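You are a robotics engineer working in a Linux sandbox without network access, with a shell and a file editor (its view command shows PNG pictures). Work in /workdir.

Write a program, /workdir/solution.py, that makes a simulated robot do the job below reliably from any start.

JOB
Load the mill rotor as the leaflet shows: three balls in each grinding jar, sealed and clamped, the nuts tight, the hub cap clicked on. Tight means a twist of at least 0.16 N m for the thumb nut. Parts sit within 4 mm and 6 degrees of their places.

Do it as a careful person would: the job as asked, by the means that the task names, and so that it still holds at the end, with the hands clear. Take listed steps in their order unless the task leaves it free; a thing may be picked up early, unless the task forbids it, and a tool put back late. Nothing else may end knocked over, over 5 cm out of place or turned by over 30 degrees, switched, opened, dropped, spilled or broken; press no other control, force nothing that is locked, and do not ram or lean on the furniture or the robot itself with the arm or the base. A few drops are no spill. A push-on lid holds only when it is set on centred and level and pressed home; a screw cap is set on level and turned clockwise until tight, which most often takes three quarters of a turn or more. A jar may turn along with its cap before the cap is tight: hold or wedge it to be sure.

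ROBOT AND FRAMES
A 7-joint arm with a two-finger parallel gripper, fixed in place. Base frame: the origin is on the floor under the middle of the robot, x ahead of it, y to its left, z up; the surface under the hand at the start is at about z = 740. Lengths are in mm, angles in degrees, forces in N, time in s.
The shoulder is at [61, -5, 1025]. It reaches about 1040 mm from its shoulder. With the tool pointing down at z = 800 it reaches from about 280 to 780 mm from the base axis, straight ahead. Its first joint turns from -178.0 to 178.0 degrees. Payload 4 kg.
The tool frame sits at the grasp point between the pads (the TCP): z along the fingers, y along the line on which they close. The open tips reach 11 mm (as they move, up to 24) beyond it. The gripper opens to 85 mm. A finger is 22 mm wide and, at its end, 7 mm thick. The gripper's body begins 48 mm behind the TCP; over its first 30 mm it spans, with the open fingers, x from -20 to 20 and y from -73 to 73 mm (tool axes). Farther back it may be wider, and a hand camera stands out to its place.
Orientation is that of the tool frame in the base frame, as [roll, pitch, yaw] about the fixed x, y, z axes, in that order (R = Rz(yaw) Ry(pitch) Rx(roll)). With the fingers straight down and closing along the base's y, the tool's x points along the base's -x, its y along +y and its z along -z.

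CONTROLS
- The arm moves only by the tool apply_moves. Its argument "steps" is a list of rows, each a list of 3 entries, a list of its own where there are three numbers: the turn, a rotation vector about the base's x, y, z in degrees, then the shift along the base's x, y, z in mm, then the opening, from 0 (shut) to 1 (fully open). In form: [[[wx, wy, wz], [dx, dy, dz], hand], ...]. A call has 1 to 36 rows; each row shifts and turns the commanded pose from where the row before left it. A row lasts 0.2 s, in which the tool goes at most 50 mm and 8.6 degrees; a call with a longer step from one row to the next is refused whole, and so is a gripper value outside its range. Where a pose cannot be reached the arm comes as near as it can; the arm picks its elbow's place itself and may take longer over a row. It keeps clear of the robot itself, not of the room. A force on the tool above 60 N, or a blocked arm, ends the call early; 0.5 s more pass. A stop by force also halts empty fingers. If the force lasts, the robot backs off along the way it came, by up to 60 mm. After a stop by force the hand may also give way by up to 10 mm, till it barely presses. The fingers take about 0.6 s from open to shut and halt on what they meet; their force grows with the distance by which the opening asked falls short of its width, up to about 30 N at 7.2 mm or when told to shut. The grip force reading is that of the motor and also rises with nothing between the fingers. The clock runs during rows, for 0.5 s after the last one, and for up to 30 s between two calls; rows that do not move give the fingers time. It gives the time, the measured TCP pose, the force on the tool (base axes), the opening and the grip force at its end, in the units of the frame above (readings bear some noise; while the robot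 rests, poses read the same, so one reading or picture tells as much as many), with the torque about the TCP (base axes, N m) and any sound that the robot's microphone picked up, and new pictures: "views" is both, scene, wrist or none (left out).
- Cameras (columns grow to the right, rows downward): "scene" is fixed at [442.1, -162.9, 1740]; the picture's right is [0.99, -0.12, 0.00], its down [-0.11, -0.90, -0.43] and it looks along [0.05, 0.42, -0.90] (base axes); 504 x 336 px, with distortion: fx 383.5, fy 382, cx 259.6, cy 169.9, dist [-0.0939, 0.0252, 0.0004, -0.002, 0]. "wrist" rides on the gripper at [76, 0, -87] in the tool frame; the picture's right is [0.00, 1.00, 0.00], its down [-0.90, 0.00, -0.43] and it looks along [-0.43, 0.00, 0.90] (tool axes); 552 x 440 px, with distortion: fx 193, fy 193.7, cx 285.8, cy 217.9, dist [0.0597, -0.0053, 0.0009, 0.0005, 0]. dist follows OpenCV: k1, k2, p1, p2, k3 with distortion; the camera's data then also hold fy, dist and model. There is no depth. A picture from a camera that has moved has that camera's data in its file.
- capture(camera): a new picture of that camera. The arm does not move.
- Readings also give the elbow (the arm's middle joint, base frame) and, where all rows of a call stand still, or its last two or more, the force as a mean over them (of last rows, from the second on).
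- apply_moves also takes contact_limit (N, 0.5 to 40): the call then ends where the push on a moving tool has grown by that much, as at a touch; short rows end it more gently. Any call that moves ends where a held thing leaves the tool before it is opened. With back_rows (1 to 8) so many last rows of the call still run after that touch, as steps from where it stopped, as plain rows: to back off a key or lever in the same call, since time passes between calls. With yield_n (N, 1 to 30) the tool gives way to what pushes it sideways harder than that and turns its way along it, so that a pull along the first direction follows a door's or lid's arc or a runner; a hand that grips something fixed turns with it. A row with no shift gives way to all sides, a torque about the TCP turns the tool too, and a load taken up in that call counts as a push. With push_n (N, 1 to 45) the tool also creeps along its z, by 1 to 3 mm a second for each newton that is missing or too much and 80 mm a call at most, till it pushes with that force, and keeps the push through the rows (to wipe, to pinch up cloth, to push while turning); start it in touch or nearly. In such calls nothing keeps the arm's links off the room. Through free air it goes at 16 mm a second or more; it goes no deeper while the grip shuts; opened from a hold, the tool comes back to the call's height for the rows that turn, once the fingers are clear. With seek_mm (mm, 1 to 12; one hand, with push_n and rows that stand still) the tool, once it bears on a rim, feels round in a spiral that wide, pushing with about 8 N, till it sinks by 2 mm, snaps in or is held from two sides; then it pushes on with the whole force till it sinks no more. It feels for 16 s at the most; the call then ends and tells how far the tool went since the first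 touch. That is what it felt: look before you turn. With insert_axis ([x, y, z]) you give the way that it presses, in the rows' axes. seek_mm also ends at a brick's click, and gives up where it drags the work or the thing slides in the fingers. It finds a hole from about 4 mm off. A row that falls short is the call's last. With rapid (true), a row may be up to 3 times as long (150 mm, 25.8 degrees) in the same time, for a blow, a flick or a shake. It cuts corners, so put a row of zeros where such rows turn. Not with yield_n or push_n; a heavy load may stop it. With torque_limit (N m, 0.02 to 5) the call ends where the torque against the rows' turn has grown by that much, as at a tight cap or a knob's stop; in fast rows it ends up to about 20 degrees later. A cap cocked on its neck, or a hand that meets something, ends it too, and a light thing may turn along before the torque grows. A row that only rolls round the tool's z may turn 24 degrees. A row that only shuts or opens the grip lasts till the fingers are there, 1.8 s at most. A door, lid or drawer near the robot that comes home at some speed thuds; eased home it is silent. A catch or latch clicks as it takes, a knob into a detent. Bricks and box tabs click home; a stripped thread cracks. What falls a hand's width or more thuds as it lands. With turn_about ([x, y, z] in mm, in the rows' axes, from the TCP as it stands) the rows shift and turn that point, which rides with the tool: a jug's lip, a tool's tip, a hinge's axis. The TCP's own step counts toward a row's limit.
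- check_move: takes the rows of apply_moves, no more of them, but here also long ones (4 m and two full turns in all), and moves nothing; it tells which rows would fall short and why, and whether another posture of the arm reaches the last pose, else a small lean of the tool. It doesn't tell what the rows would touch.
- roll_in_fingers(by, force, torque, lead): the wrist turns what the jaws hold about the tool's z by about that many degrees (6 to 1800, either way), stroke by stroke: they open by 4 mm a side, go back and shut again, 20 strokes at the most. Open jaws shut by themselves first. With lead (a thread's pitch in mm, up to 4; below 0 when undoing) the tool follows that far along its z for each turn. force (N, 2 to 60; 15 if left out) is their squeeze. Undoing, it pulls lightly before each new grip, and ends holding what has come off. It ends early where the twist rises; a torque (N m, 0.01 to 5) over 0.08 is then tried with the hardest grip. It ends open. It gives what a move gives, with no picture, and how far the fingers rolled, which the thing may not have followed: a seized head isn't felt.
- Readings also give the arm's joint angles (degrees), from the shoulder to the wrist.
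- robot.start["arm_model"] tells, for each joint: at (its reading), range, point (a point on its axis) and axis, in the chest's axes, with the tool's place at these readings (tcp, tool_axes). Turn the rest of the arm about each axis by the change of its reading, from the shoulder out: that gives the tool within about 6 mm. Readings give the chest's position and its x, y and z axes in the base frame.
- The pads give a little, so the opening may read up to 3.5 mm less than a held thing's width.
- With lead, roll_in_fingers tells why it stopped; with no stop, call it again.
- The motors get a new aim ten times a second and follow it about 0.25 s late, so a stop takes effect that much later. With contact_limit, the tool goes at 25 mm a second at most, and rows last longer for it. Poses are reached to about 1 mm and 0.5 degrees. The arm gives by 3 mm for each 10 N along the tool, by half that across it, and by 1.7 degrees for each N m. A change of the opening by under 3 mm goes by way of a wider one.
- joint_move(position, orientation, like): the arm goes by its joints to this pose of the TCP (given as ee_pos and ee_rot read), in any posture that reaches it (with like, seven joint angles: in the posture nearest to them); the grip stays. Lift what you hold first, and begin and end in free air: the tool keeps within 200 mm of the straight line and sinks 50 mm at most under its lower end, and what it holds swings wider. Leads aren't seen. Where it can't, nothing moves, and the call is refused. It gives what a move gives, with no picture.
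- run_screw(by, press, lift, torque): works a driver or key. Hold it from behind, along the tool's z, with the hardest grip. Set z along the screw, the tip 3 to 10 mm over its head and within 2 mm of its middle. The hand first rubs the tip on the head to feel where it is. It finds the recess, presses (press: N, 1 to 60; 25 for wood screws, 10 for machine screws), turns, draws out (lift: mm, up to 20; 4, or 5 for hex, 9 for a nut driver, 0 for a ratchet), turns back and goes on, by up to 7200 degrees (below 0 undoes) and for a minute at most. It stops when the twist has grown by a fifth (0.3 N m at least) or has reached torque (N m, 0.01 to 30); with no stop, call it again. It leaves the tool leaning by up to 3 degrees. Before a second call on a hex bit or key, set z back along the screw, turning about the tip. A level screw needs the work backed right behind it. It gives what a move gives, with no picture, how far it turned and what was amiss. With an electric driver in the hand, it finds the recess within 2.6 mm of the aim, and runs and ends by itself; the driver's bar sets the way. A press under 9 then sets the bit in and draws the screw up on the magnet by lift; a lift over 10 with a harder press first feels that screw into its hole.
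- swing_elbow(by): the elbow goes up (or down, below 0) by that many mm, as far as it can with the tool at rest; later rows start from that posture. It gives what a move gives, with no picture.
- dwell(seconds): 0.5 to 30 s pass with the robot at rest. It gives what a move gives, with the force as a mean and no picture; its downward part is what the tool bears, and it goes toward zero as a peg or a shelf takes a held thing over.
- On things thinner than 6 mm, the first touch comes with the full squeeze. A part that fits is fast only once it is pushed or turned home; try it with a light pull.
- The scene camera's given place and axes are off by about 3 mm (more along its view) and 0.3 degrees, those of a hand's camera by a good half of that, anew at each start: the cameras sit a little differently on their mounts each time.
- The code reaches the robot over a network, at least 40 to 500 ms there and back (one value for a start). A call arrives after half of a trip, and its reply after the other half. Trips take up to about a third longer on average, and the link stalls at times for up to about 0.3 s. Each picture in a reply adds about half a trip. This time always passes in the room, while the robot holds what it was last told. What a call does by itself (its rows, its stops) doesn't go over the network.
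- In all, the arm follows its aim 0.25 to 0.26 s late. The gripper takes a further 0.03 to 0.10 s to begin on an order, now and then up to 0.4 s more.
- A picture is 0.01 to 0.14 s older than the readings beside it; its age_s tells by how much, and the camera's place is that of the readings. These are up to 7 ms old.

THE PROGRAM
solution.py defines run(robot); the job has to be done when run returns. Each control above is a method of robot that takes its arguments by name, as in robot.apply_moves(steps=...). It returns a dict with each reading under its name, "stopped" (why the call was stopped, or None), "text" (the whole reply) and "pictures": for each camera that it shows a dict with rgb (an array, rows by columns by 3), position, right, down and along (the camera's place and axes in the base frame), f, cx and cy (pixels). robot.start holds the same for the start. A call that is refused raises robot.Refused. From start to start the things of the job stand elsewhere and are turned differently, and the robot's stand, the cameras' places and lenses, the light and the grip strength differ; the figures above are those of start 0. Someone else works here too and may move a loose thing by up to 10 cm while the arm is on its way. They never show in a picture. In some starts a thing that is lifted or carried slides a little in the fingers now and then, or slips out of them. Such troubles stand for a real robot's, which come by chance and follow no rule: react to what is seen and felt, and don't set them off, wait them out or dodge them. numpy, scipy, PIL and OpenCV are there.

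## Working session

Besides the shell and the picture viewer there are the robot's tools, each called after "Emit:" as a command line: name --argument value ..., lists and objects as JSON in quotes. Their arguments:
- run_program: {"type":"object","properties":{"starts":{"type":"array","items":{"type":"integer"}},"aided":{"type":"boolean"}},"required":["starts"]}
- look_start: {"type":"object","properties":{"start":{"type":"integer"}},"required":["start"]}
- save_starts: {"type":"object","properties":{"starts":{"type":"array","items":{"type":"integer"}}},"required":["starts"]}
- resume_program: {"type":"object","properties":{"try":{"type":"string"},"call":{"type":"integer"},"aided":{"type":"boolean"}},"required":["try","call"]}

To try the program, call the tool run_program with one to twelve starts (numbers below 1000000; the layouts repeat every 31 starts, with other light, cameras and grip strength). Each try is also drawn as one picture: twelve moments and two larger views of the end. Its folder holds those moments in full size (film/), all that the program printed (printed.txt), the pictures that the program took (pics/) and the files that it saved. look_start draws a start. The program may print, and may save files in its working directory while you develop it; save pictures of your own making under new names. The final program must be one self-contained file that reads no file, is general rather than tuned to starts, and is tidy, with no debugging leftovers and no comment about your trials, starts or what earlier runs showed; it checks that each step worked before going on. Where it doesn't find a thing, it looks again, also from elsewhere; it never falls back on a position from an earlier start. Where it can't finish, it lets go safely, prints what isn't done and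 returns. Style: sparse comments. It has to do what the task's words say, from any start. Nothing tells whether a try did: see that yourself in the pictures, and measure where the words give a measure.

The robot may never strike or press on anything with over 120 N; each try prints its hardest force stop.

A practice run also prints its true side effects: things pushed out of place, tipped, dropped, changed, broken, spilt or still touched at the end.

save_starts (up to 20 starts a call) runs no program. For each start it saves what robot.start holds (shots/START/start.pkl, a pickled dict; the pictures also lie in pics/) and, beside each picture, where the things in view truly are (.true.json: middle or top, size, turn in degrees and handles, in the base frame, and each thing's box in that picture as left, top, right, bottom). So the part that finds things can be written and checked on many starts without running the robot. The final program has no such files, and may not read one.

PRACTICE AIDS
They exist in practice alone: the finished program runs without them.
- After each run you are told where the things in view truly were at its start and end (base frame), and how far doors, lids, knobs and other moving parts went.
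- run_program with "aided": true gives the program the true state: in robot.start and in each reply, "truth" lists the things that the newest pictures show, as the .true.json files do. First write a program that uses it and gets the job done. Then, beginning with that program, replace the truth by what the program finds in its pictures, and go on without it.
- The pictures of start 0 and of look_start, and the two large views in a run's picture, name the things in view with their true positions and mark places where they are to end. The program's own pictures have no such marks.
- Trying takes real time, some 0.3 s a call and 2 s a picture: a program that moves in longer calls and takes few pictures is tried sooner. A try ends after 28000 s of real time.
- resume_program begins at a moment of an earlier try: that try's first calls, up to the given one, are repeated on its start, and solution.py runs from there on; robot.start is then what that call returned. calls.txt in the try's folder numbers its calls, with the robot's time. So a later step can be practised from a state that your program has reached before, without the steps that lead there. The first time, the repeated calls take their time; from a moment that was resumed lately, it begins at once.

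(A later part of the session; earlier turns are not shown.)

```bash
cd /workdir/dev; cat src/d_arm.py src/e_plan.py
```

```text
# ---------------------------------------------------------------- the arm

class Trouble(Exception):
    """A step did not work."""


class Lost(Trouble):
    """Something is not where it was thought to be."""


class Short(Lost):
    """The arm has not got as far as it was told."""


class Arm:
    def __init__(self, robot):
        self.robot, self.table, self.sounds, self.owed = robot, None, [], np.zeros((2, 3))
        self.read(robot.start)
        self.opening = self.gap
        self.aim = self.measured()
        picture = robot.start['pictures']['wrist']
        camera = np.array([picture['right'], picture['down'], picture['along']]).T
        self.mount = np.r_[(picture['position'] - self.tcp) @ self.axes,
                           Rotation.from_matrix(self.axes.T @ camera).as_rotvec(degrees=True)]

    def read(self, reply):
        self.reply, self.tcp, self.gap = reply, np.array(reply['ee_pos'], float), reply['finger_gap']
        self.sounds += re.findall(r'[a-z]+', str(reply.get('heard') or ''))
        self.force, self.torque = np.array(reply['ft_force']), np.array(reply['ft_torque'])
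        self.axes = Rotation.from_euler('xyz', reply['ee_rot'], degrees=True).as_matrix()

    def measured(self):
        heading = math.degrees(math.atan2(self.axes[0, 1], -self.axes[1, 1]))
        near = azimuth(self.tcp) + self.reply['joint angles'][6]
        return Pose(self.tcp, near + wrap(heading - near), math.degrees(math.asin(self.axes[2, 0])))

    def row(self, shift=(0, 0, 0), turn=np.eye(3)):
        """Rows count in tenths, so what one of them rounds off goes into the next."""
        wish = np.array([Rotation.from_matrix(turn).as_rotvec(degrees=True), shift]) + self.owed
        self.owed = wish - wish.round(1)
        return [*wish.round(1).tolist(), float(np.clip(self.opening / FULL_GAP, 0, 1))]

    def send(self, rows, views='none', **limits):
        """Runs rows of any number; tells why they were stopped, if they were."""
        for i in range(0, len(rows), 36):
            try:
                self.read(self.robot.apply_moves(steps=rows[i:i + 36], views=views if i + 36 >= len(rows) else 'none',
                                                 **limits))
            except self.robot.Refused as refusal:
                self.aim = self.measured()
                raise Trouble(f'a move was refused: {refusal}')
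            log_call(self, len(rows[i:i + 36]), limits)  #DBG
            if self.reply['stopped']:
                break
            if 'out of reach' in self.reply['text']:
                self.aim = self.measured()
                raise Short('the arm does not reach its aim')
        return self.reply['stopped']

    def follow(self, poses, pace=45., swing=8.4, still=0, views='none', **limits):
        """Goes through poses; tells whether one of the limits ended the move."""
        path = [self.aim]
        for goal in poses:
            start = path[-1]
            turn = math.hypot(goal.heading - start.heading, goal.tilt - start.tilt)
            count = math.ceil(max(np.linalg.norm(goal.tcp - start.tcp) / pace, turn / swing) - 1e-6)
            path += [start.towards(goal, (i + 1) / count) for i in range(count)]
        legs = list(zip(path, path[1:]))
        rows = [self.row(b.tcp - a.tcp, b.axes @ a.axes.T) for a, b in legs]
        rows += [self.row()] * (still if views == 'none' else 2)
        stopped = self.send(rows or [self.row()], views, **limits)
        self.aim = path[-1]
        if stopped and legs:
            self.aim = min((a.towards(b, share) for a, b in legs for share in np.linspace(0, 1, 21)),
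                           key=lambda p: np.linalg.norm(p.tcp - self.tcp) + 30 * np.linalg.norm(p.axes - self.axes))
        if stopped and (not limits or 'left the tool' in stopped):
            self.aim = self.measured()
            raise Trouble(stopped)
        return bool(stopped)

    def set_joints(self, joints):
        """Goes to a posture by the joints; tells whether it could."""
        place, axes = SHOULDER, np.eye(3)
        for spin, bend, length in zip(np.multiply(joints[:6:2], [1, -1, -1]), joints[1::2], LINKS):
            axes = axes @ rot(UP * spin) @ rot([0, bend, 0])
            place = place + length * axes[:, 2]
        angles = Rotation.from_matrix(axes @ rot(UP * (180 - joints[6]))).as_euler('xyz', degrees=True)
        try:
            self.read(self.robot.joint_move(position=place.tolist(), orientation=angles.tolist(), like=joints))
        except self.robot.Refused as refusal:  #DBG
            log('REFUSED', refusal)  #DBG
            return False  #DBG
        except self.robot.Refused:
            return False
        log_call(self, 0, 'joint')  #DBG
        self.aim = self.measured()
        return True

    def twisted(self):
        _, _, upper_arm, _, forearm, wrist, _ = self.reply['joint angles']
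        return abs(upper_arm) > 55 or abs(forearm) > 80 or wrist < 0

    def draw_in(self):
        """Lifts the hand and draws it in, with the arm in its plain posture: elbow up, wrist bent down."""
        side = azimuth(self.tcp)
        high = Pose(SHOULDER + 400 * way(side) + 65 * UP, self.aim.heading, 0)
        with suppress(Short):
            self.follow([self.aim.at_level(high.tcp[2]).within_reach(), high])
        if not self.set_joints([side, 12, 0, 85, 0, 83, 0]):
            self.set_joints([*self.reply['joint angles'][:5], 10, 0])
            for wrist in (10, 83):
                self.set_joints([side, 12, 0, 85, 0, wrist, 0])

    def home_in(self, steps, tolerance):
        """Sinks in steps, each of which works off the miss so far; joints that keep moving don't stick."""
        for step in steps:
            miss = (self.aim.tcp - self.tcp) * [1, 1, 0]
            turn = self.aim.heading - self.measured().heading
            turn *= abs(turn) > .7
            if np.linalg.norm(miss) < tolerance and not turn:
                return
            self.aim = self.aim.shifted(-UP * step)
            if (np.linalg.norm(miss) > 12 or abs(turn) > 6
                    or self.send([self.row(.9 * miss - UP * step, rot(UP * turn))])):
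                self.aim = self.measured()
                raise Trouble('the hand does not get to its aim')

    def lower(self, level, force, pace=1.5):
        """Goes straight down to a level; tells whether it met something."""
        return self.follow([self.aim.at_level(level)], pace, contact_limit=force)

    def set_opening(self, opening, still=1):
        self.opening = opening
        self.follow([], still=still)

    def view(self):
        """The hand camera's picture that came with the last move."""
        view = View(self.reply['pictures']['wrist'], self.tcp, self.axes, self.gap, self.mount)
        return view.balance(self.table)


# ---------------------------------------------------------------- planning

@lru_cache(256)
def hand_points(gap, shut=None):
    """Points on the hand's surface, in its own frame."""
    points = []
    for box in hand_boxes(gap, shut):
        spacing = 5 if box[5] > -40 else 10
        ticks = [np.linspace(a, b, math.ceil((b - a) / spacing) + 1) for a, b in zip(box[::2], box[1::2])]
        block = np.stack(np.meshgrid(*ticks, indexing='ij'), -1)
        inside = np.zeros(block.shape[:3], bool)
        inside[1:-1, 1:-1, :-1] = True
        points.append(block[~inside])
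    return np.vstack(points)


class Grasp(namedtuple('Grasp', 'width low spare tilt along skew')):
    """Fingers round an upright part: their lowest corner is low above its foot, along from its middle.
    A bar that is taken askew swings into line as they close."""

    def pose(self, foot, heading):
        axes, lean = Pose(foot, heading, self.tilt).axes, math.sin(math.radians(self.tilt))
        tip = foot + self.along * way(heading - self.skew) + UP * (self.low + (11 - 9 * abs(lean)) * abs(lean))
        return Pose(tip + 9 * lean * axes[:, 0] - tip_depth(self.width) * axes[:, 2], heading, self.tilt)

    def points(self):
        """All that needs room, in the hand's frame."""
        points = hand_points(self.width + self.spare, self.width)
        for skew in np.linspace(0, self.skew, 4)[:3 if self.skew else 0]:
            pose = self._replace(skew=skew).pose(0 * UP, skew)
            points = np.vstack([points, (Part(BAR, 6 * UP, 90).shell() - pose.tcp) @ pose.axes])
        return points


class Obstacles:
    """A map of heights, widened by several margins, and poses that have given trouble."""
    MARGINS = {12: 0., 8: .4, 6: 1., 4: 2.5, 2: 6., 0: 15.}

    def __init__(self, grid, heights, shunned):
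        self.grid, self.shunned = grid, shunned
        self.maps = {m: cv2.dilate(heights, grid.disc(m)) for m in self.MARGINS}

    def risk(self, pose, points):
        """A cost that grows as the hand comes near to things, and is infinite where it touches."""
        world = pose.tcp + points @ pose.axes.T
        heights = world[:, 2] - TABLE
        slack = (heights - heights.min()) / 3
        for margin, cost in self.MARGINS.items():
            if (heights - np.minimum(slack, margin) > self.grid.read(self.maps[margin], world)).all():
                return cost + 4 * sum(apart(p.tcp, pose.tcp) < 30 and abs(p.heading - pose.heading) < 25
                                      and abs(p.tilt - pose.tilt) < 12 for p in self.shunned)
        return math.inf

    def clear_level(self, pose, points):
        """The lowest level of the TCP at which the points pass over everything."""
        world = pose.tcp + points @ pose.axes.T
        return pose.tcp[2] + (TABLE + self.grid.read(self.maps[12], world) - world[:, 2]).max()

    def above(self, pose, points, rise):
        return pose.at_level(max(pose.tcp[2] + rise, self.clear_level(pose, points) + 10)).within_reach()

    def route(self, start, goal, points):
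        """Up, across and down again, no higher than need be."""
        turn = math.hypot(goal.heading - start.heading, goal.tilt - start.tilt)
        count = math.ceil(max(apart(start.tcp, goal.tcp) / 10, turn / 5, 1))
        level, across = max(start.tcp[2], goal.tcp[2]), []
        for _ in range(3):
            across = [start.towards(goal, i / count).at_level(level).within_reach() for i in range(count + 1)]
            level = max(level, *(self.clear_level(p, points) + (20 if count > 8 else 10) for p in across))
        return [p.at_level(level) for p in across[:-1:8] + across[-1:]] + [goal]


Plan = namedtuple('Plan', 'cost part goal grasp pick put')


def grasps_of(kind, rough):
    """Ways to hold a kind of part, each with its cost, the cheapest first. Rough ones only serve to fetch it."""
    found = []
    for (rank, (width, low)), tilt, along, skew, (spare, cost) in product(
            enumerate(kind.grips), range(0, 65 if rough else 41, 8), (0, -15, 15, -30, 30, -45) if kind is BAR else (0,),
            range(-30, 31, 10) if kind is BAR and rough else (0,), ((14, 0), (8, 2))):
        lean, slope, slant = math.sin(math.radians(tilt)), math.tan(math.radians(tilt)), math.radians(abs(skew))
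        spare += round(width / math.cos(slant) - width + (22 + 10 * slope) * math.tan(slant))
        if low + (11 - 9 * lean) * lean < kind.height - 2.5:
            found.append((cost + 2 * rank + tilt / 12 + (tilt / 25) ** 2 + abs(along) / 8 + abs(skew) / 5,
                          Grasp(width, low, spare, tilt, along, skew)))
    return sorted(found)


def headings_for(part, skew=0):
    """Headings from which the fingers fit round a part, each with its cost."""
    middle = azimuth(part.foot)
    if part.kind is BAR:
        return [(0., middle + wrap(part.yaw + side + skew - middle)) for side in (90, -90)]
    return [(0., middle + turn) for turn in np.arange(-140, 141, 10.)]


def best_pose(pose_at, points, obstacles, headings, wish):
    """The cheapest of the poses at several headings, as cost and pose."""
    best = (math.inf, None)
    for cost, heading in sorted((c + abs(h - wish) / 70, h) for c, h in headings):
        pose = pose_at(heading)
        if cost < best[0] and pose.reachable(4) and pose.shifted(40 * UP).reachable():
            cost += max(pose.strain, pose.at_level(TABLE + 180).within_reach().strain) + obstacles.risk(pose, points)
            best = min(best, (cost, pose), key=lambda b: b[0])
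    return best


def turning_range(grasp, foot):
    """The headings between which a grasp can turn a nut."""
    middle = azimuth(foot)
    span = 0
    while span < MOST_ROLL - 6 and all(grasp.pose(foot, middle + side * (span + 6)).reachable(6) for side in (-1, 1)):
        span += 6
    return middle - span, middle + span


def plan_move(part, around, goal, beside, heading, rough=False):
    """The cheapest plan to bring a part to a goal; without any, the cost is infinite."""
    best = Plan(math.inf, part, goal, None, None, None)
    for cost, grasp in grasps_of(part.kind, rough):
        if cost >= best.cost:
            break
        goal_headings = headings_for(goal)
        if part.kind is NUT and not rough:
            last, first = turning_range(grasp, goal.foot)
            goal_headings = [(600 / (first - last), first)] if first - last > 60 else []
        pick_cost, pick = best_pose(partial(grasp.pose, part.foot), grasp.points(), around,
                                    headings_for(part, grasp.skew), heading)
        if cost + pick_cost < best.cost:
            square = grasp._replace(skew=0)
            put_cost, put = best_pose(partial(square.pose, goal.foot), square.points(), beside,
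                                      goal_headings, pick.heading)
            best = min(best, Plan(cost + pick_cost + put_cost, part, goal, grasp, pick, put), key=lambda p: p.cost)
    return best


def swings_of(kind, lean):
    """Ways to take a part that leans towards the hand's heading across its axis, and to swing it about the
    fingers' line until it is upright or on its side: cost, grasp, the pose over a spot at nought, the lean there."""
    part, (radius, bottom, top) = Part.resting(kind, 0 * UP, 0, lean), kind.sections[0]
    line = part.foot + np.arange(bottom + .5, top)[:, None] * part.axes[:, 2]
    tilts, tip, hand = range(-35, 61, 5), tip_depth(2 * radius), hand_points(2 * radius)
    for tilt, new_tilt in product(tilts, tilts):
        left, options = wrap(lean + tilt - new_tilt), []
        if abs(left) > 32 and abs(abs(left) - 90) > 3:
            continue
        cost = (abs(left) / 4 if abs(left) < 45 else 20) + (tilt / 40) ** 2 + (new_tilt / 40) ** 2
        put = Pose(0 * UP, 0, new_tilt)
        for depth, along in product(range(4, 21, 4), range(-12, 13, 4)):
            grasp = Grasp(2 * radius, max(line[:, 2].mean() - depth, 2), 0, tilt, along, 0)
            pose = grasp.pose(0 * UP, 0)
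            x, _, z = ((line - pose.tcp) @ pose.axes).T
            held = ((abs(x) < 10) & (tip - 28 < z) & (z < tip - 2.5)).sum()
            shell = (part.shell() - pose.tcp) @ pose.axes @ put.axes.T
            drop = max(shell[:, 2].min() - (hand @ put.axes[2]).min() + 2.5, 0)
            if held > 3:
                options.append((cost + 30 / held + drop / 2 + depth / 20, grasp,
                                put.shifted(-np.r_[shell.mean(0)[:2], shell[:, 2].min() - drop - .1]), left))
        yield from sorted(options, key=lambda option: option[0])[:2]


def plan_righting(part, around, spots, heading):
    """The cheapest plan to set a tumbled part on one of the spots, upright or at least easier to turn."""
    kind, ground, middle = part.kind, part.ground, azimuth(part.foot)
    sides = [(part.lean, [part.yaw]), (-part.lean, [part.yaw + 180])] if part.lean < 180 else [(180, range(0, 360, 10))]
    ways = [(cost, grasp, put, 0, left, headings) for lean, headings in sides
            for cost, grasp, put, left in swings_of(kind, lean)]
    for tilt in range(0, 41, 10) if abs(part.lean - 90) < 15 else ():
        by_ends = Grasp(kind.height, max(kind.radius - 14, 2), 0, tilt, 0, 0)
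        ways += [(30 + tilt / 10, by_ends, by_ends.pose(0 * UP, 0), -side, 90, [part.yaw + side]) for side in (90, -90)]
    best = Plan(math.inf, part, None, None, None, None)
    for (cost, grasp, put, turn, left, headings), (spare, extra) in product(sorted(ways, key=lambda w: w[0]),
                                                                             ((14, 0), (7, 2))):
        if cost >= best.cost:
            break
        grasp = grasp._replace(spare=spare)
        pick_cost, pick = best_pose(partial(grasp.pose, ground), grasp.points(), around,
                                    [(cost + extra, middle + wrap(h - middle)) for h in headings], heading)
        for spot in spots if pick_cost < best.cost else ():
            # A part that is left on its side is easiest to turn if its axis lies across the arm's way.
            put_headings = [((abs(left) > 45) * 6 * abs(math.cos(math.radians(h + turn))), azimuth(spot.foot) + h)
                            for h in range(-135, 136, 15)]
            put_cost, pose = best_pose(lambda h: Pose(spot.foot + rot(UP * h) @ put.tcp, h, put.tilt),
                                       grasp.points(), around, put_headings, pick.heading)
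            if pick_cost + put_cost < best.cost:
                goal = Part.resting(kind, spot.foot, pose.heading + turn, left)
                best = Plan(pick_cost + put_cost, part, goal, grasp, pick, pose)
    return best
```

```bash
cd /workdir/dev; sed -n 1,330p src/f_job.py
```

```text
# ---------------------------------------------------------------- the job

SURVEY_SPOTS = ((-220, 10), (-220, -200), (0, -220), (230, -220), (240, 20), (0, -10))
LEAD, NUT_HOME, FREE_TURN, TIGHT = 1.28 / 360, 108., 1850, .25
MOST_STEPS, MOST_SETBACKS = 150, 9

# The held part's foot and edges in the hand's frame, and the tilt at which it was taken.
Hold = namedtuple('Hold', 'offset shell tilt')


def upright_in_hand(tilt):
    return Pose(UP, 0, tilt).axes.T @ rot(UP * 90)


class Job:
    def __init__(self, robot):
        self.robot, self.arm = robot, Arm(robot)
        self.todo, self.done, self.doubts = list(SEATS), [], []
        self.rotor = self.bench = self.first_bench = self.plan = self.held = None
        self.stud, self.turned, self.dropped = None, 0., set()
        self.bosses, self.bumps, self.shunned, self.doubted, self.setbacks = [], [], [], [], Counter()

    # ------------------------------------------------------------ looking around

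    def look_from(self, tcp, turn=0., tilt=0.):
        try:
            self.arm.follow([Pose(tcp, azimuth(tcp) + turn, tilt).within_reach()], views='wrist')
        except Short:
            self.arm.follow([], views='wrist')
        dump(self, 'survey', self.arm.view())  #DBG
        return self.arm.view()

    def find_rotor(self):
        """Spots the rotor from afar, with the arm moved aside if it hides it."""
        self.arm.draw_in()
        for side in (None, 40, -40, 0):
            views = [] if side is None else [self.look_from(SHOULDER + 380 * way(side) + 60 * UP, tilt=24)]
            centre = spot_rotor([View(self.robot.capture(camera='scene')['pictures']['scene']).balance()])
            if centre is None and views:
                centre = spot_rotor(views)
            if centre is not None:
                return centre
        raise Lost('the rotor is not to be seen')

    def calibrate(self, views, centre):
        """Fits the rotor's place and the camera's mount together to all the views."""
        def outline_of(outline):
            def at(x, view):
                view.set_mount(x[3:])
                return placed(outline, at_height(x, 0), rot(UP * x[2]))
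            return at

        mount = self.arm.mount
        play = [.3] * 3 + [.03] * 3 if self.done else [4] * 3 + [.3] * 3
        centre = centre + best_shift(views, placed(ROTOR_RIM, centre), level_shifts(32, 1.6))
        x, _ = fit_edges(views, outline_of(ROTOR_RIM), [*centre[:2], 0, *mount], [5, 5, .01, *play], (6, 4, 3, 2))
        x[2] = rotor_yaw(views, at_height(x, 0))
        if self.rotor:
            turned = wrap(x[2] - self.rotor.yaw, 180)
            x[2] = self.rotor.yaw + turned * (abs(turned) > 8 or apart(x, self.rotor.centre) > 3)
        x, share = fit_edges(views, outline_of(ROTOR_OUTLINE), [*x[:6], *mount[3:]], [5, 5, 3, *play],
                             (1.5, 1.5, 1.3, 1, 1))
        log('calibrate', x, round(share, 2))  #DBG
        if share < .25:
            raise Lost('the rotor cannot be measured')
        for view in views:
            view.set_mount(x[3:])
        return Rotor(at_height(x, 0), x[2]), x[3:]

    def survey_spots(self):
        """Where to look from, to the right of the rotor and ahead of it; after setbacks, from elsewhere too."""
        setbacks = sum(self.setbacks.values())
        others = np.array(SURVEY_SPOTS[-2::-1]) * (1.45, .6, 1.25, .75, 1.6)[(setbacks - 2) % 5]
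        return SURVEY_SPOTS if setbacks < 2 else [*SURVEY_SPOTS[:-1], *others, SURVEY_SPOTS[-1]]

    def survey(self):
        """Measures the rotor and finds the loose parts."""
        arm = self.arm
        centre = self.find_rotor()
        near = centre - way(azimuth(centre)) * max(30, apart(centre, SHOULDER) - 640)
        arm.opening = FULL_GAP
        arm.follow([Pose(at_height(near, 310), azimuth(near), 0).within_reach()])
        views = [self.look_from(at_height(near, 220), tilt=8)]
        centre = spot_rotor([views[0].balance()])
        if centre is None:
            raise Lost('the rotor is not where it seemed to be')
        views += [self.look_from(at_height(near, 175), turn) for turn in (80, -80)]
        arm.table = table_colour(views, centre)
        views = [view.balance(arm.table) for view in views]
        centre = self.calibrate(views, centre)[0].centre
        leaflet = find_leaflet(views, centre)
        if leaflet is None:
            raise Lost('the leaflet is not to be seen')
        arm.follow([arm.aim.at_level(TABLE + 200).within_reach()])
        for right, ahead in self.survey_spots():
            spot = centre + right * way(leaflet[0] - 90) + ahead * way(leaflet[0])
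            tilt = np.clip((apart(spot, SHOULDER) - 300) / 12, 0, 24)
            views.append(self.look_from(at_height(spot - (76 - 1.8 * tilt) * way(azimuth(spot)), 200), tilt=tilt))
        self.rotor, mount = self.calibrate(views, centre)
        if not self.done:
            arm.mount = mount
        wanted = {kind.name: sum(seat.kind is kind for seat in self.todo) for kind in KINDS}
        self.bench = Bench(views, self.rotor, leaflet, wanted, self.doubted, self.first_bench)
        self.first_bench = self.first_bench or self.bench
        self.bosses = [p.foot for p in self.first_bench.as_found if p.kind is RING and p.foot[2] > TABLE + TRAY_TOP]
        for part in (p for p in self.bench.parts if p.kind.bores and p.kind.name in self.dropped):
            part.suspect |= not any(part.is_still(old) for old in self.first_bench.as_found)
        log('leaflet', leaflet, *[f'\n  {k} ' + ' '.join(f'{p.score:.2f}{p.foot.round()}{round(p.lean) or ""}' for p in v[:wanted[k] + 1]) for k, v in self.bench.dbg.items()])  #DBG
        dump(self, 'bench', None)  #DBG

    def rotor_columns(self, without=None):
        """The rotor and what is on it, as shape, radius and height."""
        parts = [self.rotor.part_in(seat) for seat in self.done if seat.kind is not BALL]
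        return ([(p, p.kind.radius, p.top - TABLE) for p in parts if not without or apart(p.foot, without.foot) > 5]
                + [(Part(NUT, self.rotor.point(at, 0)), radius, top) for at, radius, top in ROTOR_COLUMNS])

    def obstacles(self, without=None):
        """All that stands on the table, less the parts that are centred on a given one."""
        grid, heights = self.bench.grid, self.bench.heights.copy()
        columns = [(p, p.kind.radius, p.top - TABLE) for p in self.bench.parts]
        columns += [(Part(RING, foot), 20, HOLDER_TOP + 10) for foot in self.bosses]
        columns = [c for c in columns if not without or apart(c[0].foot, without.foot) > 5]
        columns += [(Part(NUT, point), 2, point[2] - TABLE) for point in self.bumps] + self.rotor_columns(without)
        for shape, radius, top in columns:
            window = grid.window(shape.foot, 110)
            heights[window] = np.maximum(heights[window], top * (shape.distance(grid.xy[window]) < radius + .5))
        return Obstacles(grid, heights, self.shunned)

    def body(self):
        """Points on the hand and in what it holds."""
        points = [hand_points(max(self.arm.gap, self.arm.opening))]
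        if self.held:
            shell = self.held.shell
            points += [shell, (shell + shell.mean(0)) / 2]
        return np.vstack(points)

    def travel(self, pose, rise, views='none'):
        """Goes over everything to a pose at least so high above the given one."""
        if self.held is None and self.arm.twisted():
            self.arm.draw_in()
        obstacles, body = self.obstacles(), self.body()
        goal = obstacles.above(pose, body, rise)
        self.arm.follow(obstacles.route(self.arm.aim, goal, body), 40 if self.held else 48, views=views)

    # ------------------------------------------------------------ taking a part

    def choose(self, seat):
        """A plan for the part that is best to take, and whether it has to be put down on the way."""
        goal, heading = self.rotor.part_in(seat), self.arm.aim.heading
        beside, options = self.obstacles(goal), []
        for part in (p for p in self.bench.parts if p.kind is seat.kind and not p.suspect):
            around, doubt = self.obstacles(part), 40 * max(.45 - part.score, 0)
            plan = plan_move(part, around, goal, beside, heading)
            options.append((plan.cost + doubt, plan, False))
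            for spot in self.free_spots(part, around) if plan.cost > 12 else ():
                fetch = plan_move(part, around, spot, around, heading, rough=True)
                options.append((fetch.cost + plan_move(spot, around, goal, beside, heading).cost + doubt, fetch, True))
        if not options:
            raise Lost(f'no loose {seat.kind.name} is to be seen')
        cost, plan, staged = min(options, key=lambda option: option[0])
        if cost == math.inf:
            raise Lost(f'there is no way to take the {seat.kind.name}')
        return plan, staged

    def free_spots(self, part, obstacles):
        """Places on the bare table, well within reach, where a part can be put down."""
        grid = self.bench.grid
        room = ndimage.distance_transform_edt(self.bench.table & (obstacles.maps[0] == 0)) * grid.cell
        score = np.minimum(room, 75) - .1 * abs(np.linalg.norm(grid.xy - SHOULDER[:2], axis=-1) - 520)
        spots = [at_height(grid.xy[i], 0) for i in grid.peaks(score.astype(np.float32), 0, 30, 4)]
        spots = [Part(part.kind, spot, azimuth(spot) + turn) for spot in spots
                 for turn in (range(90, 270, 30) if part.kind is BAR else (0,))]
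        fits = [(grid.read(room, spot.shell()).min(), i) for i, spot in enumerate(spots)]
        return [spots[i] for gap, i in sorted(fits, reverse=True)[:3] if gap > 6]

    def sight(self, plan):
        """Measures an upright part again from above; gives the pose to take it in."""
        part, view, grid = plan.part, self.arm.view(), Grid(plan.part.foot, 90, 1.5)
        dump(self, 'hover', view, part=part)  #DBG
        near = np.linalg.norm(grid.xy - part.foot[:2], axis=-1) < 12
        rests = {part.foot[2] - TABLE, *(self.bench.rests_at(part.foot) if part.kind is not BALL else ())}
        found = [p for rest in rests for p in find_parts([view], grid, part.kind, rest, near, 9.6)]
        found.sort(key=lambda p: -p.score - .1 * (abs(p.foot[2] - part.foot[2]) < 2))
        log('hover', part.kind.name, part.foot, [(p.foot - part.foot, round(float(p.score), 2)) for p in found[:1]], *[round(float(p.score), 2) for p in found[1:]])  #DBG
        if not found or found[0].score < .3:
            self.doubted.append(part)
            raise Lost(f'the {part.kind.name} is not where it was seen')
        turned = wrap(found[0].yaw - part.yaw, 180)
        part.foot, part.yaw = found[0].foot, part.yaw + turned
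        return plan.grasp.pose(part.foot, plan.pick.heading + turned)

    def pick(self, plan):
        arm, part, grasp, self.plan = self.arm, plan.part, plan.grasp, plan
        depth = part.top - part.ground[2] - grasp.low
        arm.opening = grasp.width + grasp.spare
        self.travel(plan.pick, depth + 35, 'none' if part.lean else 'wrist')
        pose = plan.pick if part.lean else self.sight(plan)
        arm.follow([pose.at_level(arm.aim.tcp[2]).within_reach(), pose.shifted(UP * (depth + 12))])
        arm.home_in((4, 4), 1.2)
        if arm.lower(pose.tcp[2], 6, 5) and arm.tcp[2] > pose.tcp[2] + 2:
            self.bumps += [arm.tcp + arm.axes @ [0, side * (arm.gap / 2 + 4), tip_depth(arm.gap)] for side in (-1, 1)]
            raise Lost(f'the fingers do not get round the {part.kind.name}')
        arm.set_opening(0)
        log('grip', arm.gap, grasp.width)  #DBG
        if not -4.5 < arm.gap - grasp.width < 2.5:
            self.doubted.append(part)
            raise Lost(f'the fingers did not close on the {part.kind.name}')
        part.foot = part.foot + grasp.along * (way(pose.heading - grasp.skew) - way(pose.heading))
        part.yaw += grasp.skew
        part.foot -= arm.axes[:, 1] * ((part.middle - arm.tcp) @ arm.axes[:, 1])
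        self.held = Hold((part.foot - arm.tcp) @ arm.axes, (part.shell() - arm.tcp) @ arm.axes, arm.measured().tilt)
        self.bench.parts.remove(part)
        arm.follow([arm.aim.shifted(UP * 14)], 7)
        self.check_gap()

    def check_gap(self):
        if self.arm.gap < self.plan.grasp.width - 4.5:
            raise Lost(f'the {self.plan.part.kind.name} has slipped')

    def check_hold(self, view):
        """Makes sure that the part sits in the fingers as it was taken."""
        kind, (offset, _, tilt) = self.plan.part.kind, self.held
        self.check_gap()
        if kind is not BALL:
            def outline_of(x, _):
                return placed(kind.outline, view.tcp + view.tool @ (offset + [*x[:2], 0]), view.tool @ upright_in_hand(x[2]))

            shift = best_shift([view], outline_of([0, 0, tilt], None), np.outer(np.arange(-12, 12.1, .5), view.tool[:, 0]))
            x, share = fit_edges([view], outline_of, [shift @ view.tool[:, 0], 0, tilt], [2, .3, 3], (2, 1.5, 1, 1))
            log('held', kind.name, offset, round(tilt, 1), x - [0, 0, tilt], round(share, 2), *truth_in_hand(self, kind))  #DBG
            complaint = f'the {kind.name} has shifted in the fingers'
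            leeway = self.setbacks[complaint]
            if max(abs(x[0]), abs(x[2] - tilt) / 2) > 2 + leeway or share < .25 - .1 * leeway:
                raise Trouble(complaint)
        view.hide(view.tcp + self.held.shell @ view.tool.T)

    def pose_for(self, foot, heading):
        """The pose at which the held part stands upright on a point."""
        pose = Pose(foot, heading, self.held.tilt)
        return pose.shifted(-pose.axes @ self.held.offset)

    def let_go(self):
        self.arm.set_opening(self.plan.grasp.width + self.plan.grasp.spare)
        self.held = None

    def put_down(self, spot, pose):
        """Sets the held part on the table and keeps track of it."""
        arm, tumbled = self.arm, self.plan.part.lean
        pose = pose if tumbled else self.pose_for(spot.foot, pose.heading)
        self.travel(pose, 25)
        self.check_gap()
        arm.follow([pose.shifted(UP * 20)], 20)
        arm.lower(pose.tcp[2] - (1.5 if tumbled else 6), 4, 2)
        self.let_go()
        spot.score = self.plan.part.score
        self.bench.parts.append(spot)
        arm.follow([arm.aim.shifted(UP * (spot.top - spot.ground[2] + 15)).within_reach()], 20)

    # ------------------------------------------------------------ a part that has fallen over

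    def inspect(self, part):
        """Looks closely, from three sides, at how a part lies."""
        arm, views = self.arm, []
        arm.opening = FULL_GAP
        over = part.ground + UP * (max(2 * part.kind.radius, part.kind.height) + 32)
        for turn in np.array([1, 0, -1]) * math.copysign(100, arm.aim.heading - azimuth(over)):
            self.travel(Pose(over - 15 * way(azimuth(over) + turn), azimuth(over) + turn, 0), 0, 'wrist')
            views.append(arm.view())
            for shape, radius, top in self.rotor_columns():
                if top > part.top - TABLE and shape.kind is not BAR:
                    views[-1].hide(np.vstack([circle(radius, z, *shape.foot[:2])[:, :3] for z in (part.top, TABLE + top)]))
            dump(self, 'close', views[-1], part=part)  #DBG
        found = self.bench.find_fallen(views, part.kind, part.ground, 14)
        if found.score < .36:
            self.doubted.append(part)
            raise Lost(f'the fallen {part.kind.name} is not where it was seen')
        self.bench.parts[self.bench.parts.index(part)] = found
        return found

    def stand_up(self, part):
        for _ in range(5):
            part = self.inspect(part)
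            if not part.lean:
                return
            around = self.obstacles(part)
            plan = plan_righting(part, around, self.free_spots(part, around), self.arm.aim.heading)
            if plan.cost == math.inf:
                raise Lost(f'there is no way to take the fallen {part.kind.name}')
            log('RIGHT', part.kind.name, part.middle, round(part.lean), round(part.yaw), round(plan.cost, 1), np.array(plan.grasp), round(plan.pick.heading), '->', plan.put.tcp, round(plan.put.heading), plan.put.tilt, plan.goal.lean)  #DBG
            self.pick(plan)
            self.put_down(plan.goal, plan.put)
            part = plan.goal
        raise Lost(f'the fallen {part.kind.name} does not stand up')

    # ------------------------------------------------------------ fitting a part

    def aim_at(self, seat, heading):
        """Looks at the seat and at the held part; gives the pose in which the part is home."""
        pose = self.pose_for(self.rotor.part_in(seat).foot, heading)
        back = 0 if seat.kind is BAR else 22 + 1.2 * seat.kind.radius
        self.travel(pose.shifted(-back * way(heading)), seat.lead + 28, 'wrist')
        view, old = self.arm.view(), self.rotor
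        dump(self, 'over', view, seat=seat)  #DBG
        self.check_hold(view)
        x, share = fit_edges([view], lambda x, _: placed(ROTOR_OUTLINE, at_height(x, 0), rot(UP * x[2])),
                             [*old.centre[:2], old.yaw], [2, 2, 1], (4, 2, 1.5, 1, 1))
        log('rotor', x - [*old.centre[:2], old.yaw], round(share, 2))  #DBG
        if share < .22:
            raise Lost('the rotor is not where it was seen')
        if apart(x, old.centre) > 1 or abs(x[2] - old.yaw) > .8:
            self.rotor = Rotor(at_height(x, 0), x[2])
        foot = self.rotor.part_in(seat).foot
        if seat.guide is not None:
            x, share = fit_edges([view], lambda x, _: placed(seat.guide, at_height(x, 0)), foot[:2], [1, 1], (2, 1.5, 1, 1))
            log('guide', x - foot[:2], round(share, 2))  #DBG
            if share > .5:
                foot[:2] = x
        if seat.kind is BAR:
            heading += wrap(self.rotor.yaw + 90 - heading, 180)
        return self.pose_for(foot, heading)

    def approach(self, seat, home):
        """Brings the held part just over its guide."""
        arm, start = self.arm, home.shifted(UP * (seat.lead + 13))
        arm.follow(self.obstacles().route(arm.aim, start.shifted(UP * 10), self.body()) + [start], 30)
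        arm.home_in((3, 3, 3), 2 if seat.kind is BALL else .45)
        self.check_gap()
```

```bash
cd /workdir/dev; sed -n 331,600p src/f_job.py; cat src/z_debug.py build.py lib.py t38.py t35.py drop.py sm.sh
```

```text
    def insert(self, seat, heading):
        arm = self.arm
        for _ in range(2):
            home = self.aim_at(seat, heading)
            self.approach(seat, home)
            if seat.kind is BALL:
                arm.follow([home], 6)
                return self.check_gap()
            arm.sounds.clear()
            arm.lower(home.tcp[2] - 4 - seat.push / 1.5, seat.push)
            log('insert', seat.kind.name, arm.tcp - home.tcp, arm.force, arm.sounds)  #DBG
            deep = home.tcp[2] + (5 if seat.kind in (JAR, BAR) else 3)
            if arm.tcp[2] > deep:
                arm.follow([], still=2, push_n=max(seat.push, 8), seek_mm=2.5, insert_axis=[0, 0, -1])
                arm.aim = arm.measured()
                log('seek', arm.tcp - home.tcp, arm.reply['stopped'])  #DBG
            if arm.tcp[2] < deep:
                if seat.kind is CAP and 'snap' not in arm.sounds:
                    arm.lower(home.tcp[2] - 22, 25)
                if seat.kind is not CAP or 'snap' in arm.sounds:
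                    return self.check_gap()
            arm.follow([arm.aim.at_level(home.tcp[2] + seat.lead + 10)], 6)
        raise Trouble(f'the {seat.kind.name} does not go into its place')

    def sits(self, seat):
        """Draws the hand back and looks whether the part sits in its place."""
        arm, part = self.arm, self.rotor.part_in(seat)
        if seat.kind is NUT:
            part.foot[2] = TABLE + NUT_HOME
        clear = arm.aim.shifted(UP * (seat.kind.height + 25 - self.plan.grasp.low)).within_reach()
        arm.follow([clear], 20, views='none' if seat.kind is BALL else 'wrist')
        if seat.kind is BALL:
            return True
        view, foot = arm.view(), part.foot.copy()
        dump(self, 'done', view, seat=seat)  #DBG
        share = fit_upright(part, [view], 2.4, (1.5, 1.5, 1))
        log('verify', seat.kind.name, part.foot - foot, round(part.yaw - self.rotor.yaw, 1), round(share, 2))  #DBG
        least = .48 - .07 * self.setbacks[f'the {seat.kind.name} sits badly']
        if seat.kind is RING:
            least = 1 if ring_is_cocked(view, foot) else least - .18
        return share > least and np.linalg.norm(part.foot - foot) < 4.5

    def take_back(self, pose, hold):
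        """Takes hold again of a part that sits badly and lifts it off."""
        arm = self.arm
        arm.follow([pose.at_level(arm.aim.tcp[2]).within_reach()])
        arm.lower(pose.tcp[2], 6, 4)
        arm.set_opening(0)
        self.held = hold
        self.check_gap()

    def count_balls(self, seat):
        arm, jar = self.arm, Part(JAR, self.rotor.point(seat.spot, 24))
        arm.opening, count = 50, 0
        for turn in (0, 50, -50):
            pose = Pose(at_height(jar.foot, 150), azimuth(jar.foot) + turn, 16)
            self.travel(pose.shifted(-(pose.axes @ arm.mount[:3]) * [1, 1, 0]), 0, 'wrist')
            dump(self, 'balls', arm.view(), seat=seat)  #DBG
            count = max(count, balls_in(arm.view(), jar))
            if count == 3:
                break
        return count

    # ------------------------------------------------------------ the nuts

    def turn_nut(self, pose_at, heading, swing=None, **options):
        """Turns the hand about the nut's axis to a heading."""
        start = self.arm.aim
        swing = swing or (23.7 if self.plan.grasp.tilt == 0 else 8.4)
        count = max(math.ceil(abs(heading - start.heading) / swing - 1e-6), 1)
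        poses = [pose_at(h) for h in np.linspace(start.heading, heading, count + 1)[1:]]
        return self.arm.follow(poses, swing=swing + .01, **options)

    def holds_fast(self):
        """Tugs at the nut; tells whether it stays down."""
        arm, start, level = self.arm, self.arm.aim, self.arm.tcp[2]
        for rise in range(6, 16, 3):
            arm.follow([start.shifted(UP * rise)], 3, still=3)
            log('tug', arm.force, round(arm.tcp[2] - level, 1), rise)  #DBG
            if arm.force[2] < -3:
                break
            if arm.tcp[2] > level + 4.5:
                return False
        arm.follow([start.shifted(UP * 1.2)], 4)
        return True

    def start_nut(self, seat):
        """Sets the nut on its stud and turns it until it holds against a pull."""
        arm = self.arm
        last, first = turning_range(self.plan.grasp, self.rotor.part_in(seat).foot)
        last = max(last, first - 190)
        for shift in [0 * UP] * 2 + [1.1 * way(angle) for angle in range(0, 360, 90)]:
            home = self.aim_at(seat, first).shifted(shift)
            self.approach(seat, home)
            touched = arm.lower(home.tcp[2] - 6, seat.push, 1.2)
            log('nut touch', touched, arm.tcp - home.tcp)  #DBG
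            if touched and arm.tcp[2] > home.tcp[2] + 5:
                raise Trouble('something is on the stud already')
            if touched:
                foot = arm.aim.tcp + arm.aim.axes @ self.held.offset
                self.stud, self.turned = foot, first - last
                self.turn_nut(lambda h: self.pose_for(foot - UP * (1.2 + LEAD * (first - h)), h), last, 8.4)
                if self.holds_fast():
                    self.held = None
                    return
                self.stud = None
            arm.follow([arm.aim.at_level(max(arm.aim.tcp[2], home.tcp[2] + 12))], 6)
        raise Trouble('the thumb nut does not take its thread')

    def tighten(self, seat):
        """Runs the nut down stroke by stroke, and pulls it up until the twist is there."""
        arm, grasp = self.arm, self.plan.grasp
        last, first = turning_range(grasp, self.rotor.part_in(seat).foot)

        def pose_at(heading, lead=LEAD):
            return grasp.pose(at_height(self.stud, NUT_HOME + 1 - lead * (first - heading)), heading)

        if np.linalg.norm(arm.tcp - pose_at(arm.aim.heading).tcp) > 14:
            self.stud = self.rotor.part_in(seat).foot
            arm.opening = grasp.width + 14
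            self.travel(pose_at(first), 35)
            arm.follow([pose_at(first).at_level(arm.aim.tcp[2]).within_reach()])
        else:
            arm.set_opening(grasp.width + 8)
        arm.lower(pose_at(arm.aim.heading, 0).tcp[2], 6, 4)
        arm.follow([pose_at(arm.aim.heading, 0)])
        snug = False
        while self.turned < 2.2 * FREE_TURN:
            free = FREE_TURN - self.turned
            arm.set_opening(grasp.width + 8)
            self.turn_nut(lambda h: pose_at(h, 0), first, still=1)
            arm.set_opening(grasp.width - 4.5 if free > 0 else 0)
            if arm.gap < max(arm.opening + 1, 20):
                self.stud = None
                raise Lost('the thumb nut is not on its stud')
            if free > 0:
                self.turn_nut(pose_at, max(last, first - free - 10))
            elif not snug:
                snug = self.turn_nut(pose_at, last, 8.4, torque_limit=.13)
            log('stroke', round(self.turned + first - arm.aim.heading), snug, arm.tcp - arm.aim.tcp, arm.force, arm.torque)  #DBG
            while snug and arm.aim.heading > last + 6:
                self.turn_nut(pose_at, arm.aim.heading - 6, still=3)
                twist = (arm.torque + np.cross(arm.tcp - self.stud, arm.force) / 1000)[2]
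                log('twist', round(twist, 2), round(self.turned + first - arm.aim.heading))  #DBG
                if twist > TIGHT:
                    self.stud = None
                    return
            self.turned += first - arm.aim.heading
        raise Trouble('the thumb nut does not get tight')

    # ------------------------------------------------------------ the whole

    def fit(self, seat):
        if self.stud is None:
            loose = [part for part in self.bench.parts if part.kind is seat.kind]
            if loose and all(part.suspect for part in loose):
                self.stand_up(loose[0])
            plan, staged = self.choose(seat)
            log('PLAN', seat.kind.name, seat.spot, round(plan.cost, 1), staged, tuple(plan.grasp), round(plan.pick.heading), round(plan.put.heading))  #DBG
            self.pick(plan)
            if staged:
                return self.put_down(plan.goal, plan.put)
            if seat.kind is NUT:
                self.start_nut(seat)
            else:
                self.insert(seat, plan.put.heading)
        if seat.kind is NUT:
            self.tighten(seat)
        pose, hold = self.arm.aim, self.held
        self.let_go()
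        if not self.sits(seat):
            if seat.kind is not NUT:
                self.take_back(pose, hold)
                raise Trouble(f'the {seat.kind.name} sits badly')
            self.doubts.append('a thumb nut is tight but may not be all the way down')
        self.done.append(self.todo.pop(0))
        self.setbacks, self.bumps, self.shunned = Counter(), [], []
        if seat.kind is BALL and self.todo[0][:2] != seat[:2] and self.count_balls(seat) < 3:
            self.make_up_balls()

    def make_up_balls(self):
        """A jar seems short of a ball: it gets another if one too many lies about."""
        self.todo.insert(0, self.done.pop())
        self.survey()
        loose = sum(part.kind is BALL and part.score > .35 for part in self.bench.parts)
        if loose < sum(seat.kind is BALL for seat in self.todo):
            self.done.append(self.todo.pop(0))
            self.doubts.append('a jar may hold fewer than three balls')

    def back_off(self):
        """Puts back what the hand holds and lifts the hand clear; tells whether it put something back."""
        arm = self.arm
        arm.follow([], still=4)
        if self.held and arm.gap < 4:
            self.dropped.add(self.plan.part.kind.name)
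        elif self.held and self.stud is not None and not self.holds_fast():
            self.stud = None
        if self.held is None or arm.gap < 4 or self.stud is not None:
            self.held = None
            arm.set_opening(max(arm.opening, arm.gap + 8))
            arm.follow([arm.aim.shifted(UP * 50).within_reach()], 15)
            return False
        arm.follow([arm.aim.shifted(UP * 25).within_reach()], 8)
        if arm.twisted():
            arm.draw_in()
        spot, pose = self.plan.part, self.plan.pick
        if spot.kind is RING or sum(self.setbacks.values()) > 3:
            spot = (self.free_spots(spot, self.obstacles()) + [spot])[0]
            pose = pose if spot.kind is BAR else pose._replace(heading=azimuth(spot.foot))
        self.put_down(spot, pose)
        return True

    def leave(self):
        """Lowers what is still in the hand until it rests, lets go, and lifts the hand clear."""
        arm = self.arm
        with suppress(Trouble):
            if self.held:
                arm.lower(arm.tcp[2] + TABLE - (arm.tcp + self.held.shell @ arm.axes.T)[:, 2].min(), 4, 5)
        with suppress(Trouble):
            arm.set_opening(max(arm.opening, arm.gap + 8), still=3)
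        with suppress(Trouble):
            arm.follow([arm.aim.at_level(max(arm.tcp[2] + 30, TABLE + 230)).within_reach()])

    def work(self):
        known, stuck = False, False
        for _ in range(MOST_STEPS):
            if not self.todo or sum(self.setbacks.values()) >= MOST_SETBACKS + 2 * stuck:
                break
            try:
                if stuck:
                    known &= self.back_off()
                    stuck = False
                elif not known:
                    self.survey()
                    known = True
                else:
                    self.fit(self.todo[0])
            except (Trouble, ValueError, cv2.error) as trouble:
                print('Trying again:', trouble)
                log('TROUBLE', trouble, '' if isinstance(trouble, Trouble) else traceback.format_exc())  #DBG
                self.setbacks[str(trouble)] += 1
                if self.plan and (isinstance(trouble, Short) or self.setbacks[str(trouble)] > 1):
                    self.shunned += [self.plan.pick, self.plan.put]
                known, stuck = known and type(trouble) is Trouble, True
        self.leave()


def run(robot):
    job = Job(robot)
    job.work()
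    for doubt in job.doubts:
        print('Not certain:', doubt)
    print('Not done: ' + ', '.join(seat.kind.name for seat in job.todo) if job.todo else 'The rotor is loaded.')


import pickle, json, time, traceback
np.set_printoptions(precision=2, suppress=True, linewidth=200)
_N = [0, 0]
def log(*a):
    with open('log.txt', 'a') as f: print(*a, file=f)
def log_call(arm, n, limits):
    _N[1] += 1; r = arm.reply
    with open('calls.log', 'a') as f:
        print(_N[1], r['time_s'], n, limits or '', arm.tcp, r['ee_rot'], 'F', r['ft_force'], r['ft_torque'], 'g', r['finger_gap'], r['gripper_force'], 'j', [round(a) for a in r['joint angles']], r.get('heard', ''), (r['stopped'] or '')[:90], file=f)
    if any(w in r['text'] for w in ('short','reach')): log('  TEXT', _N[1], [l for l in r['text'].splitlines() if 'short' in l or 'reach' in l])
    if r.get('heard'): log('  heard', r['heard'], 'call', _N[1], r['time_s'])
def dump(job, tag, view, **kw):
    _N[0] += 1
    d = {k: (dict(kind=v.kind.name, foot=v.foot, yaw=v.yaw) if isinstance(v, Part) else (v.kind.name, v.spot, v.height)) for k, v in kw.items()}
    a = job.arm
    if view: d.update(pic=view.picture, p=view.tcp, R=view.tool, gap=a.gap, truth=a.reply.get('truth'))
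    else: d.update(heights=job.bench.heights.astype(np.float16), table=job.bench.table, parts=[(p.kind.name, p.foot, p.yaw, p.score) for p in job.bench.parts])
    d.update(mount=a.mount, tablelog=a.table, rotor=job.rotor and tuple(job.rotor), held=job.held and (job.held.offset, job.held.tilt), grasp=job.plan and tuple(job.plan.grasp), t=a.reply['time_s'], call=_N[1])
    pickle.dump(d, open(f'{_N[0]:03d}_{tag}.pkl', 'wb'))
    if tag != 'survey': log(f'[{_N[0]} {tag} t={a.reply["time_s"]:.0f} call {_N[1]}]')
_NAMES = {'jar': 'grinding jar', 'lid': 'grinding jar lid', 'ball': 'grinding ball'}
def truth_in_hand(job, kind):
    a = job.arm; T = [t for t in a.reply.get('truth') or [] if t['name'] == _NAMES.get(kind.name, kind.name)]
    if not T: return ''
    t = min(T, key=lambda t: apart(t['centre'], a.tcp))
    return 'TRUE', t['centre'] - (a.tcp + a.axes @ (job.held[0] + upright_in_hand(job.held.tilt) @ UP * kind.height / 2)), t['foot_top_z']
import glob,sys
final='final' in sys.argv
out=''
for f in sorted(glob.glob('/workdir/dev/src/*.py')):
    if final and f.endswith('z_debug.py'): continue
    out+=''.join(l for l in open(f) if not(final and '#DBG' in l))
compile(out,'solution.py','exec')
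open('/workdir/solution.py','w').write(out); print(len(out.splitlines()),'lines')
import glob,pickle,sys,os,numpy as np
np.set_printoptions(precision=2,suppress=True,linewidth=200)
sys.path.insert(0,'/workdir/dev')
from show import tile
from truth import truth
for _f in sorted(glob.glob('/workdir/dev/src/*.py')): exec(compile(open(_f).read(),_f,'exec'))
def mount0(d):
    c=d['pic']; R=d['R']; A=np.array([c['right'],c['down'],c['along']]).T
    return np.r_[(np.array(c['position'])-d['p'])@R, Rotation.from_matrix(R.T@A).as_rotvec(degrees=True)]
def load(f,mount=None):
    d=pickle.load(open(f,'rb')); v=View(d['pic'],d['p'],d['R'],d['gap'],mount0(d) if mount is None else mount); v.d=d; return v
def overlay(v,P,k=3,pad=10,mask=False):
    uv,_,ok=v.normals(P)
    x0,y0,x1,y1=np.clip(np.r_[uv[ok].min(0)-pad,uv[ok].max(0)+pad].astype(int),0,[552,440,552,440])
    im=v.picture['rgb'][:,:,::-1].copy()
    if mask: im[v.free<.5,1]|=64
    im=cv2.resize(im[y0:y1,x0:x1],None,fx=k,fy=k,interpolation=cv2.INTER_CUBIC)
    for u in uv[ok]: cv2.circle(im,tuple(np.round(((u-[x0,y0]+.5)*k-.5)*16).astype(int)),10,(255,0,255),-1,cv2.LINE_AA,4)
    return im
def ld(f):
    d=pickle.load(open(f,'rb'))
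    v=View(d['pic'],d['p'],d['R'],d['gap'],d['mount']).balance(d['tablelog']); v.d=d; return v
def survey_of(run,k=0):
    fs=sorted(glob.glob(f'/workdir/runs/{run}/*.pkl')); b=[i for i,f in enumerate(fs) if 'bench' in f][k]
    B=pickle.load(open(fs[b],'rb')); V=[]
    for f in fs[:b][::-1]:
        if 'survey' not in f or len(V)==9: break
        d=pickle.load(open(f,'rb')); v=View(d['pic'],d['p'],d['R'],d['gap'],B['mount']).balance(B['tablelog']); v.d=d; V.insert(0,v)
    return V,B
log=lambda *a: print('   ',*a)
class _A: pass
def job_of(run,k=0,ndone=None):
    """A Job with the bench of the k-th survey."""
    V,B=survey_of(run,k); j=Job.__new__(Job); j.arm=_A(); j.arm.aim=Pose(UP,20,0); j.rotor=Rotor(*B['rotor'])
    j.bench=Bench(V,j.rotor,find_leaflet(V[:3],j.rotor.centre),{k.name:k.count for k in KINDS},[])
    j.bench.parts=[p for p in j.bench.parts if p.score>.35]
    j.done,j.todo=SEATS[:ndone],SEATS[ndone:]; j.bosses=[]; j.bumps=[]; j.V=V
    return j
from lib import *
import multiprocessing as mp
N={'jar':'grinding jar','lid':'grinding jar lid','ball':'grinding ball'}
def one(run):
    cv2.setNumThreads(1)
    V,B=survey_of(run,0); R=Rotor(*B['rotor']); b=Bench(V,R,find_leaflet(V[:3],R.centre),{x.name:x.count for x in KINDS},[])
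    T={}
    for v in V:
        for t in v.d['truth'] or []: T[t['name'],tuple(np.round(t['centre'],-1))]=t
    out=[]; lo={}; hi={}
    for k in KINDS:
        tt=[t for t in T.values() if t['name']==N.get(k.name,k.name)]
        P=[p for p in b.parts if p.kind is k]
        if len(P)<k.count: out.append(f'few {k.name} {len(P)}')
        for p in P:
            t=min(tt,key=lambda t:apart(t['centre'],p.foot),default=None)
            if t is None or apart(t['centre'],p.foot)>4 or abs(t['centre'][2]-p.middle[2])>3: out.append(f'{k.name} {p.score:.2f} {p.middle.round()} vs {t and t["centre"]}')
        lo[k.name]=min(p.score for p in P); hi[k.name]=max([p.score for p in b.dbg[k.name] if p not in P],default=0)
    return run,out,lo,hi
if __name__=='__main__':
    runs=sorted(os.path.basename(os.path.dirname(f)) for p in sys.argv[1:] for f in glob.glob(f'/workdir/runs/{p}*/010_bench.pkl'))
    with mp.Pool(4) as pool: res=pool.map(one,runs)
    for run,out,lo,hi in res:
        if out: print(run,out)
    for k in KINDS: print(k.name,'lo',np.sort([r[2][k.name] for r in res])[:4],'hi',np.sort([r[3][k.name] for r in res])[-4:], 'margin',np.sort([r[2][k.name]-r[3][k.name] for r in res])[:3])
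    print(len(res))
from t33 import *
for run,k in [('025_start2',1),('025_start7',1),('025_start3',1),('025_start6',1),('025_start1',1)]:
    print('==',run); f=bench(run,0); t=time.time(); b=bench(run,k,f); print(round(time.time()-t))
    for kind in KINDS:
        if kind.bores: print(' ',kind.name,*[f'{p.score:.2f}{p.middle.round()}{round(p.lean) or ""}' for p in b.parts if p.kind is kind])

def tumble(job, kind, t1, t2, high):
    """dev: puts a part down tilted."""
    arm = job.arm
    best = None
    for part in [p for p in job.bench.parts if p.kind is kind and not getattr(p, 'gone', 0) and not getattr(p, 'lean', 0)]:
        around = job.obstacles(part)
        w, low = {'lid': (53, 2), 'jar': (52, 22)}.get(kind.name, kind.grips[0])
        g = Grasp(w, low, 12, t1, 0, 0)
        c, pose = best_pose(partial(g.pose, part.foot), g.points(), around, headings_for(part), arm.aim.heading)
        if pose is not None and (best is None or c < best[0]): best = (c, part, g, pose, around)
    if best is None: log('no tumble', kind.name); return
    c, part, g, pose, around = best
    spots = job.free_spots(part, around)
    opts = []
    for s in spots[::1]:
        for h in np.arange(-120, 121, 20) + azimuth(s.foot):
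            p = g._replace(tilt=t2, low=high + 6).pose(s.foot, h)
            if p.reachable(4) and p.shifted(40 * UP).reachable(): opts.append((around.risk(p, g.points()) + RNG.random() * 3 + 3 * p.strain, p, s))
    c, put, s = min(opts, key=lambda o: o[0], default=(math.inf, 0, 0))
    if c == math.inf: log('no put'); return
    job.pick(Plan(0, part, s, g, pose, put))
    low = (job.held.shell @ put.axes.T + put.tcp)[:, 2].min() - TABLE
    put = put.shifted(UP * max(high - low, 0))
    job.travel(put, 25)
    arm.follow([put], 10, still=1)
    job.let_go()
    arm.follow([arm.aim.shifted(UP * 70).within_reach()], 20)
    q = Part(kind, s.foot); q.gone = 1; job.bench.parts.append(q)
    job.bumps += [s.foot + UP * 50 + 22 * way(a) for a in range(0, 360, 30)]
    log('TUMBLED', kind.name, t1, t2, high, s.foot)
    return s.foot

def make_mess(job):
    global RNG
    RNG = np.random.default_rng(int(abs(job.arm.tcp[1]) * 10))
    job.survey()
    job.first_bench.as_found = [Part(p.kind, p.foot, p.yaw, p.score) for p in job.bench.parts]
    out = []
    for kind in [(JAR, NUT, CAP), (LID, NUT, CAP), (JAR, LID, CAP), (NUT, LID, JAR)][RNG.integers(4)]:
        t1, t2, high = [(-30, 60, 2), (-30, 60, 2), (-35, 70, 6), (-30, 60, 2), (60, -30, 2), (-35, 70, 15)][RNG.integers(6)]
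        try: out.append((kind, tumble(job, kind, t1, t2, high)))
        except Trouble as t:
            log('mess trouble', t); job.back_off()
    job.bumps = []
    return out

def run(robot):
    job = Job(robot)
    make_mess(job)
    for _ in range(2):
        job.survey()
        for part in [p for p in job.bench.parts if p.lean]:
            try: job.stand_up(part); log('STOOD', part.kind.name)
            except Trouble as t:
                log('TROUBLE', t); job.back_off(); break
        else: break
    job.arm.draw_in()
#!/bin/bash
# usage: sm.sh run pattern
sed 's/np.float64//g; s/np.float32//g; s/array//g; s/  */ /g' /workdir/runs/$1/log.txt | grep -E "$2" | cut -c1-${3:-150}
```

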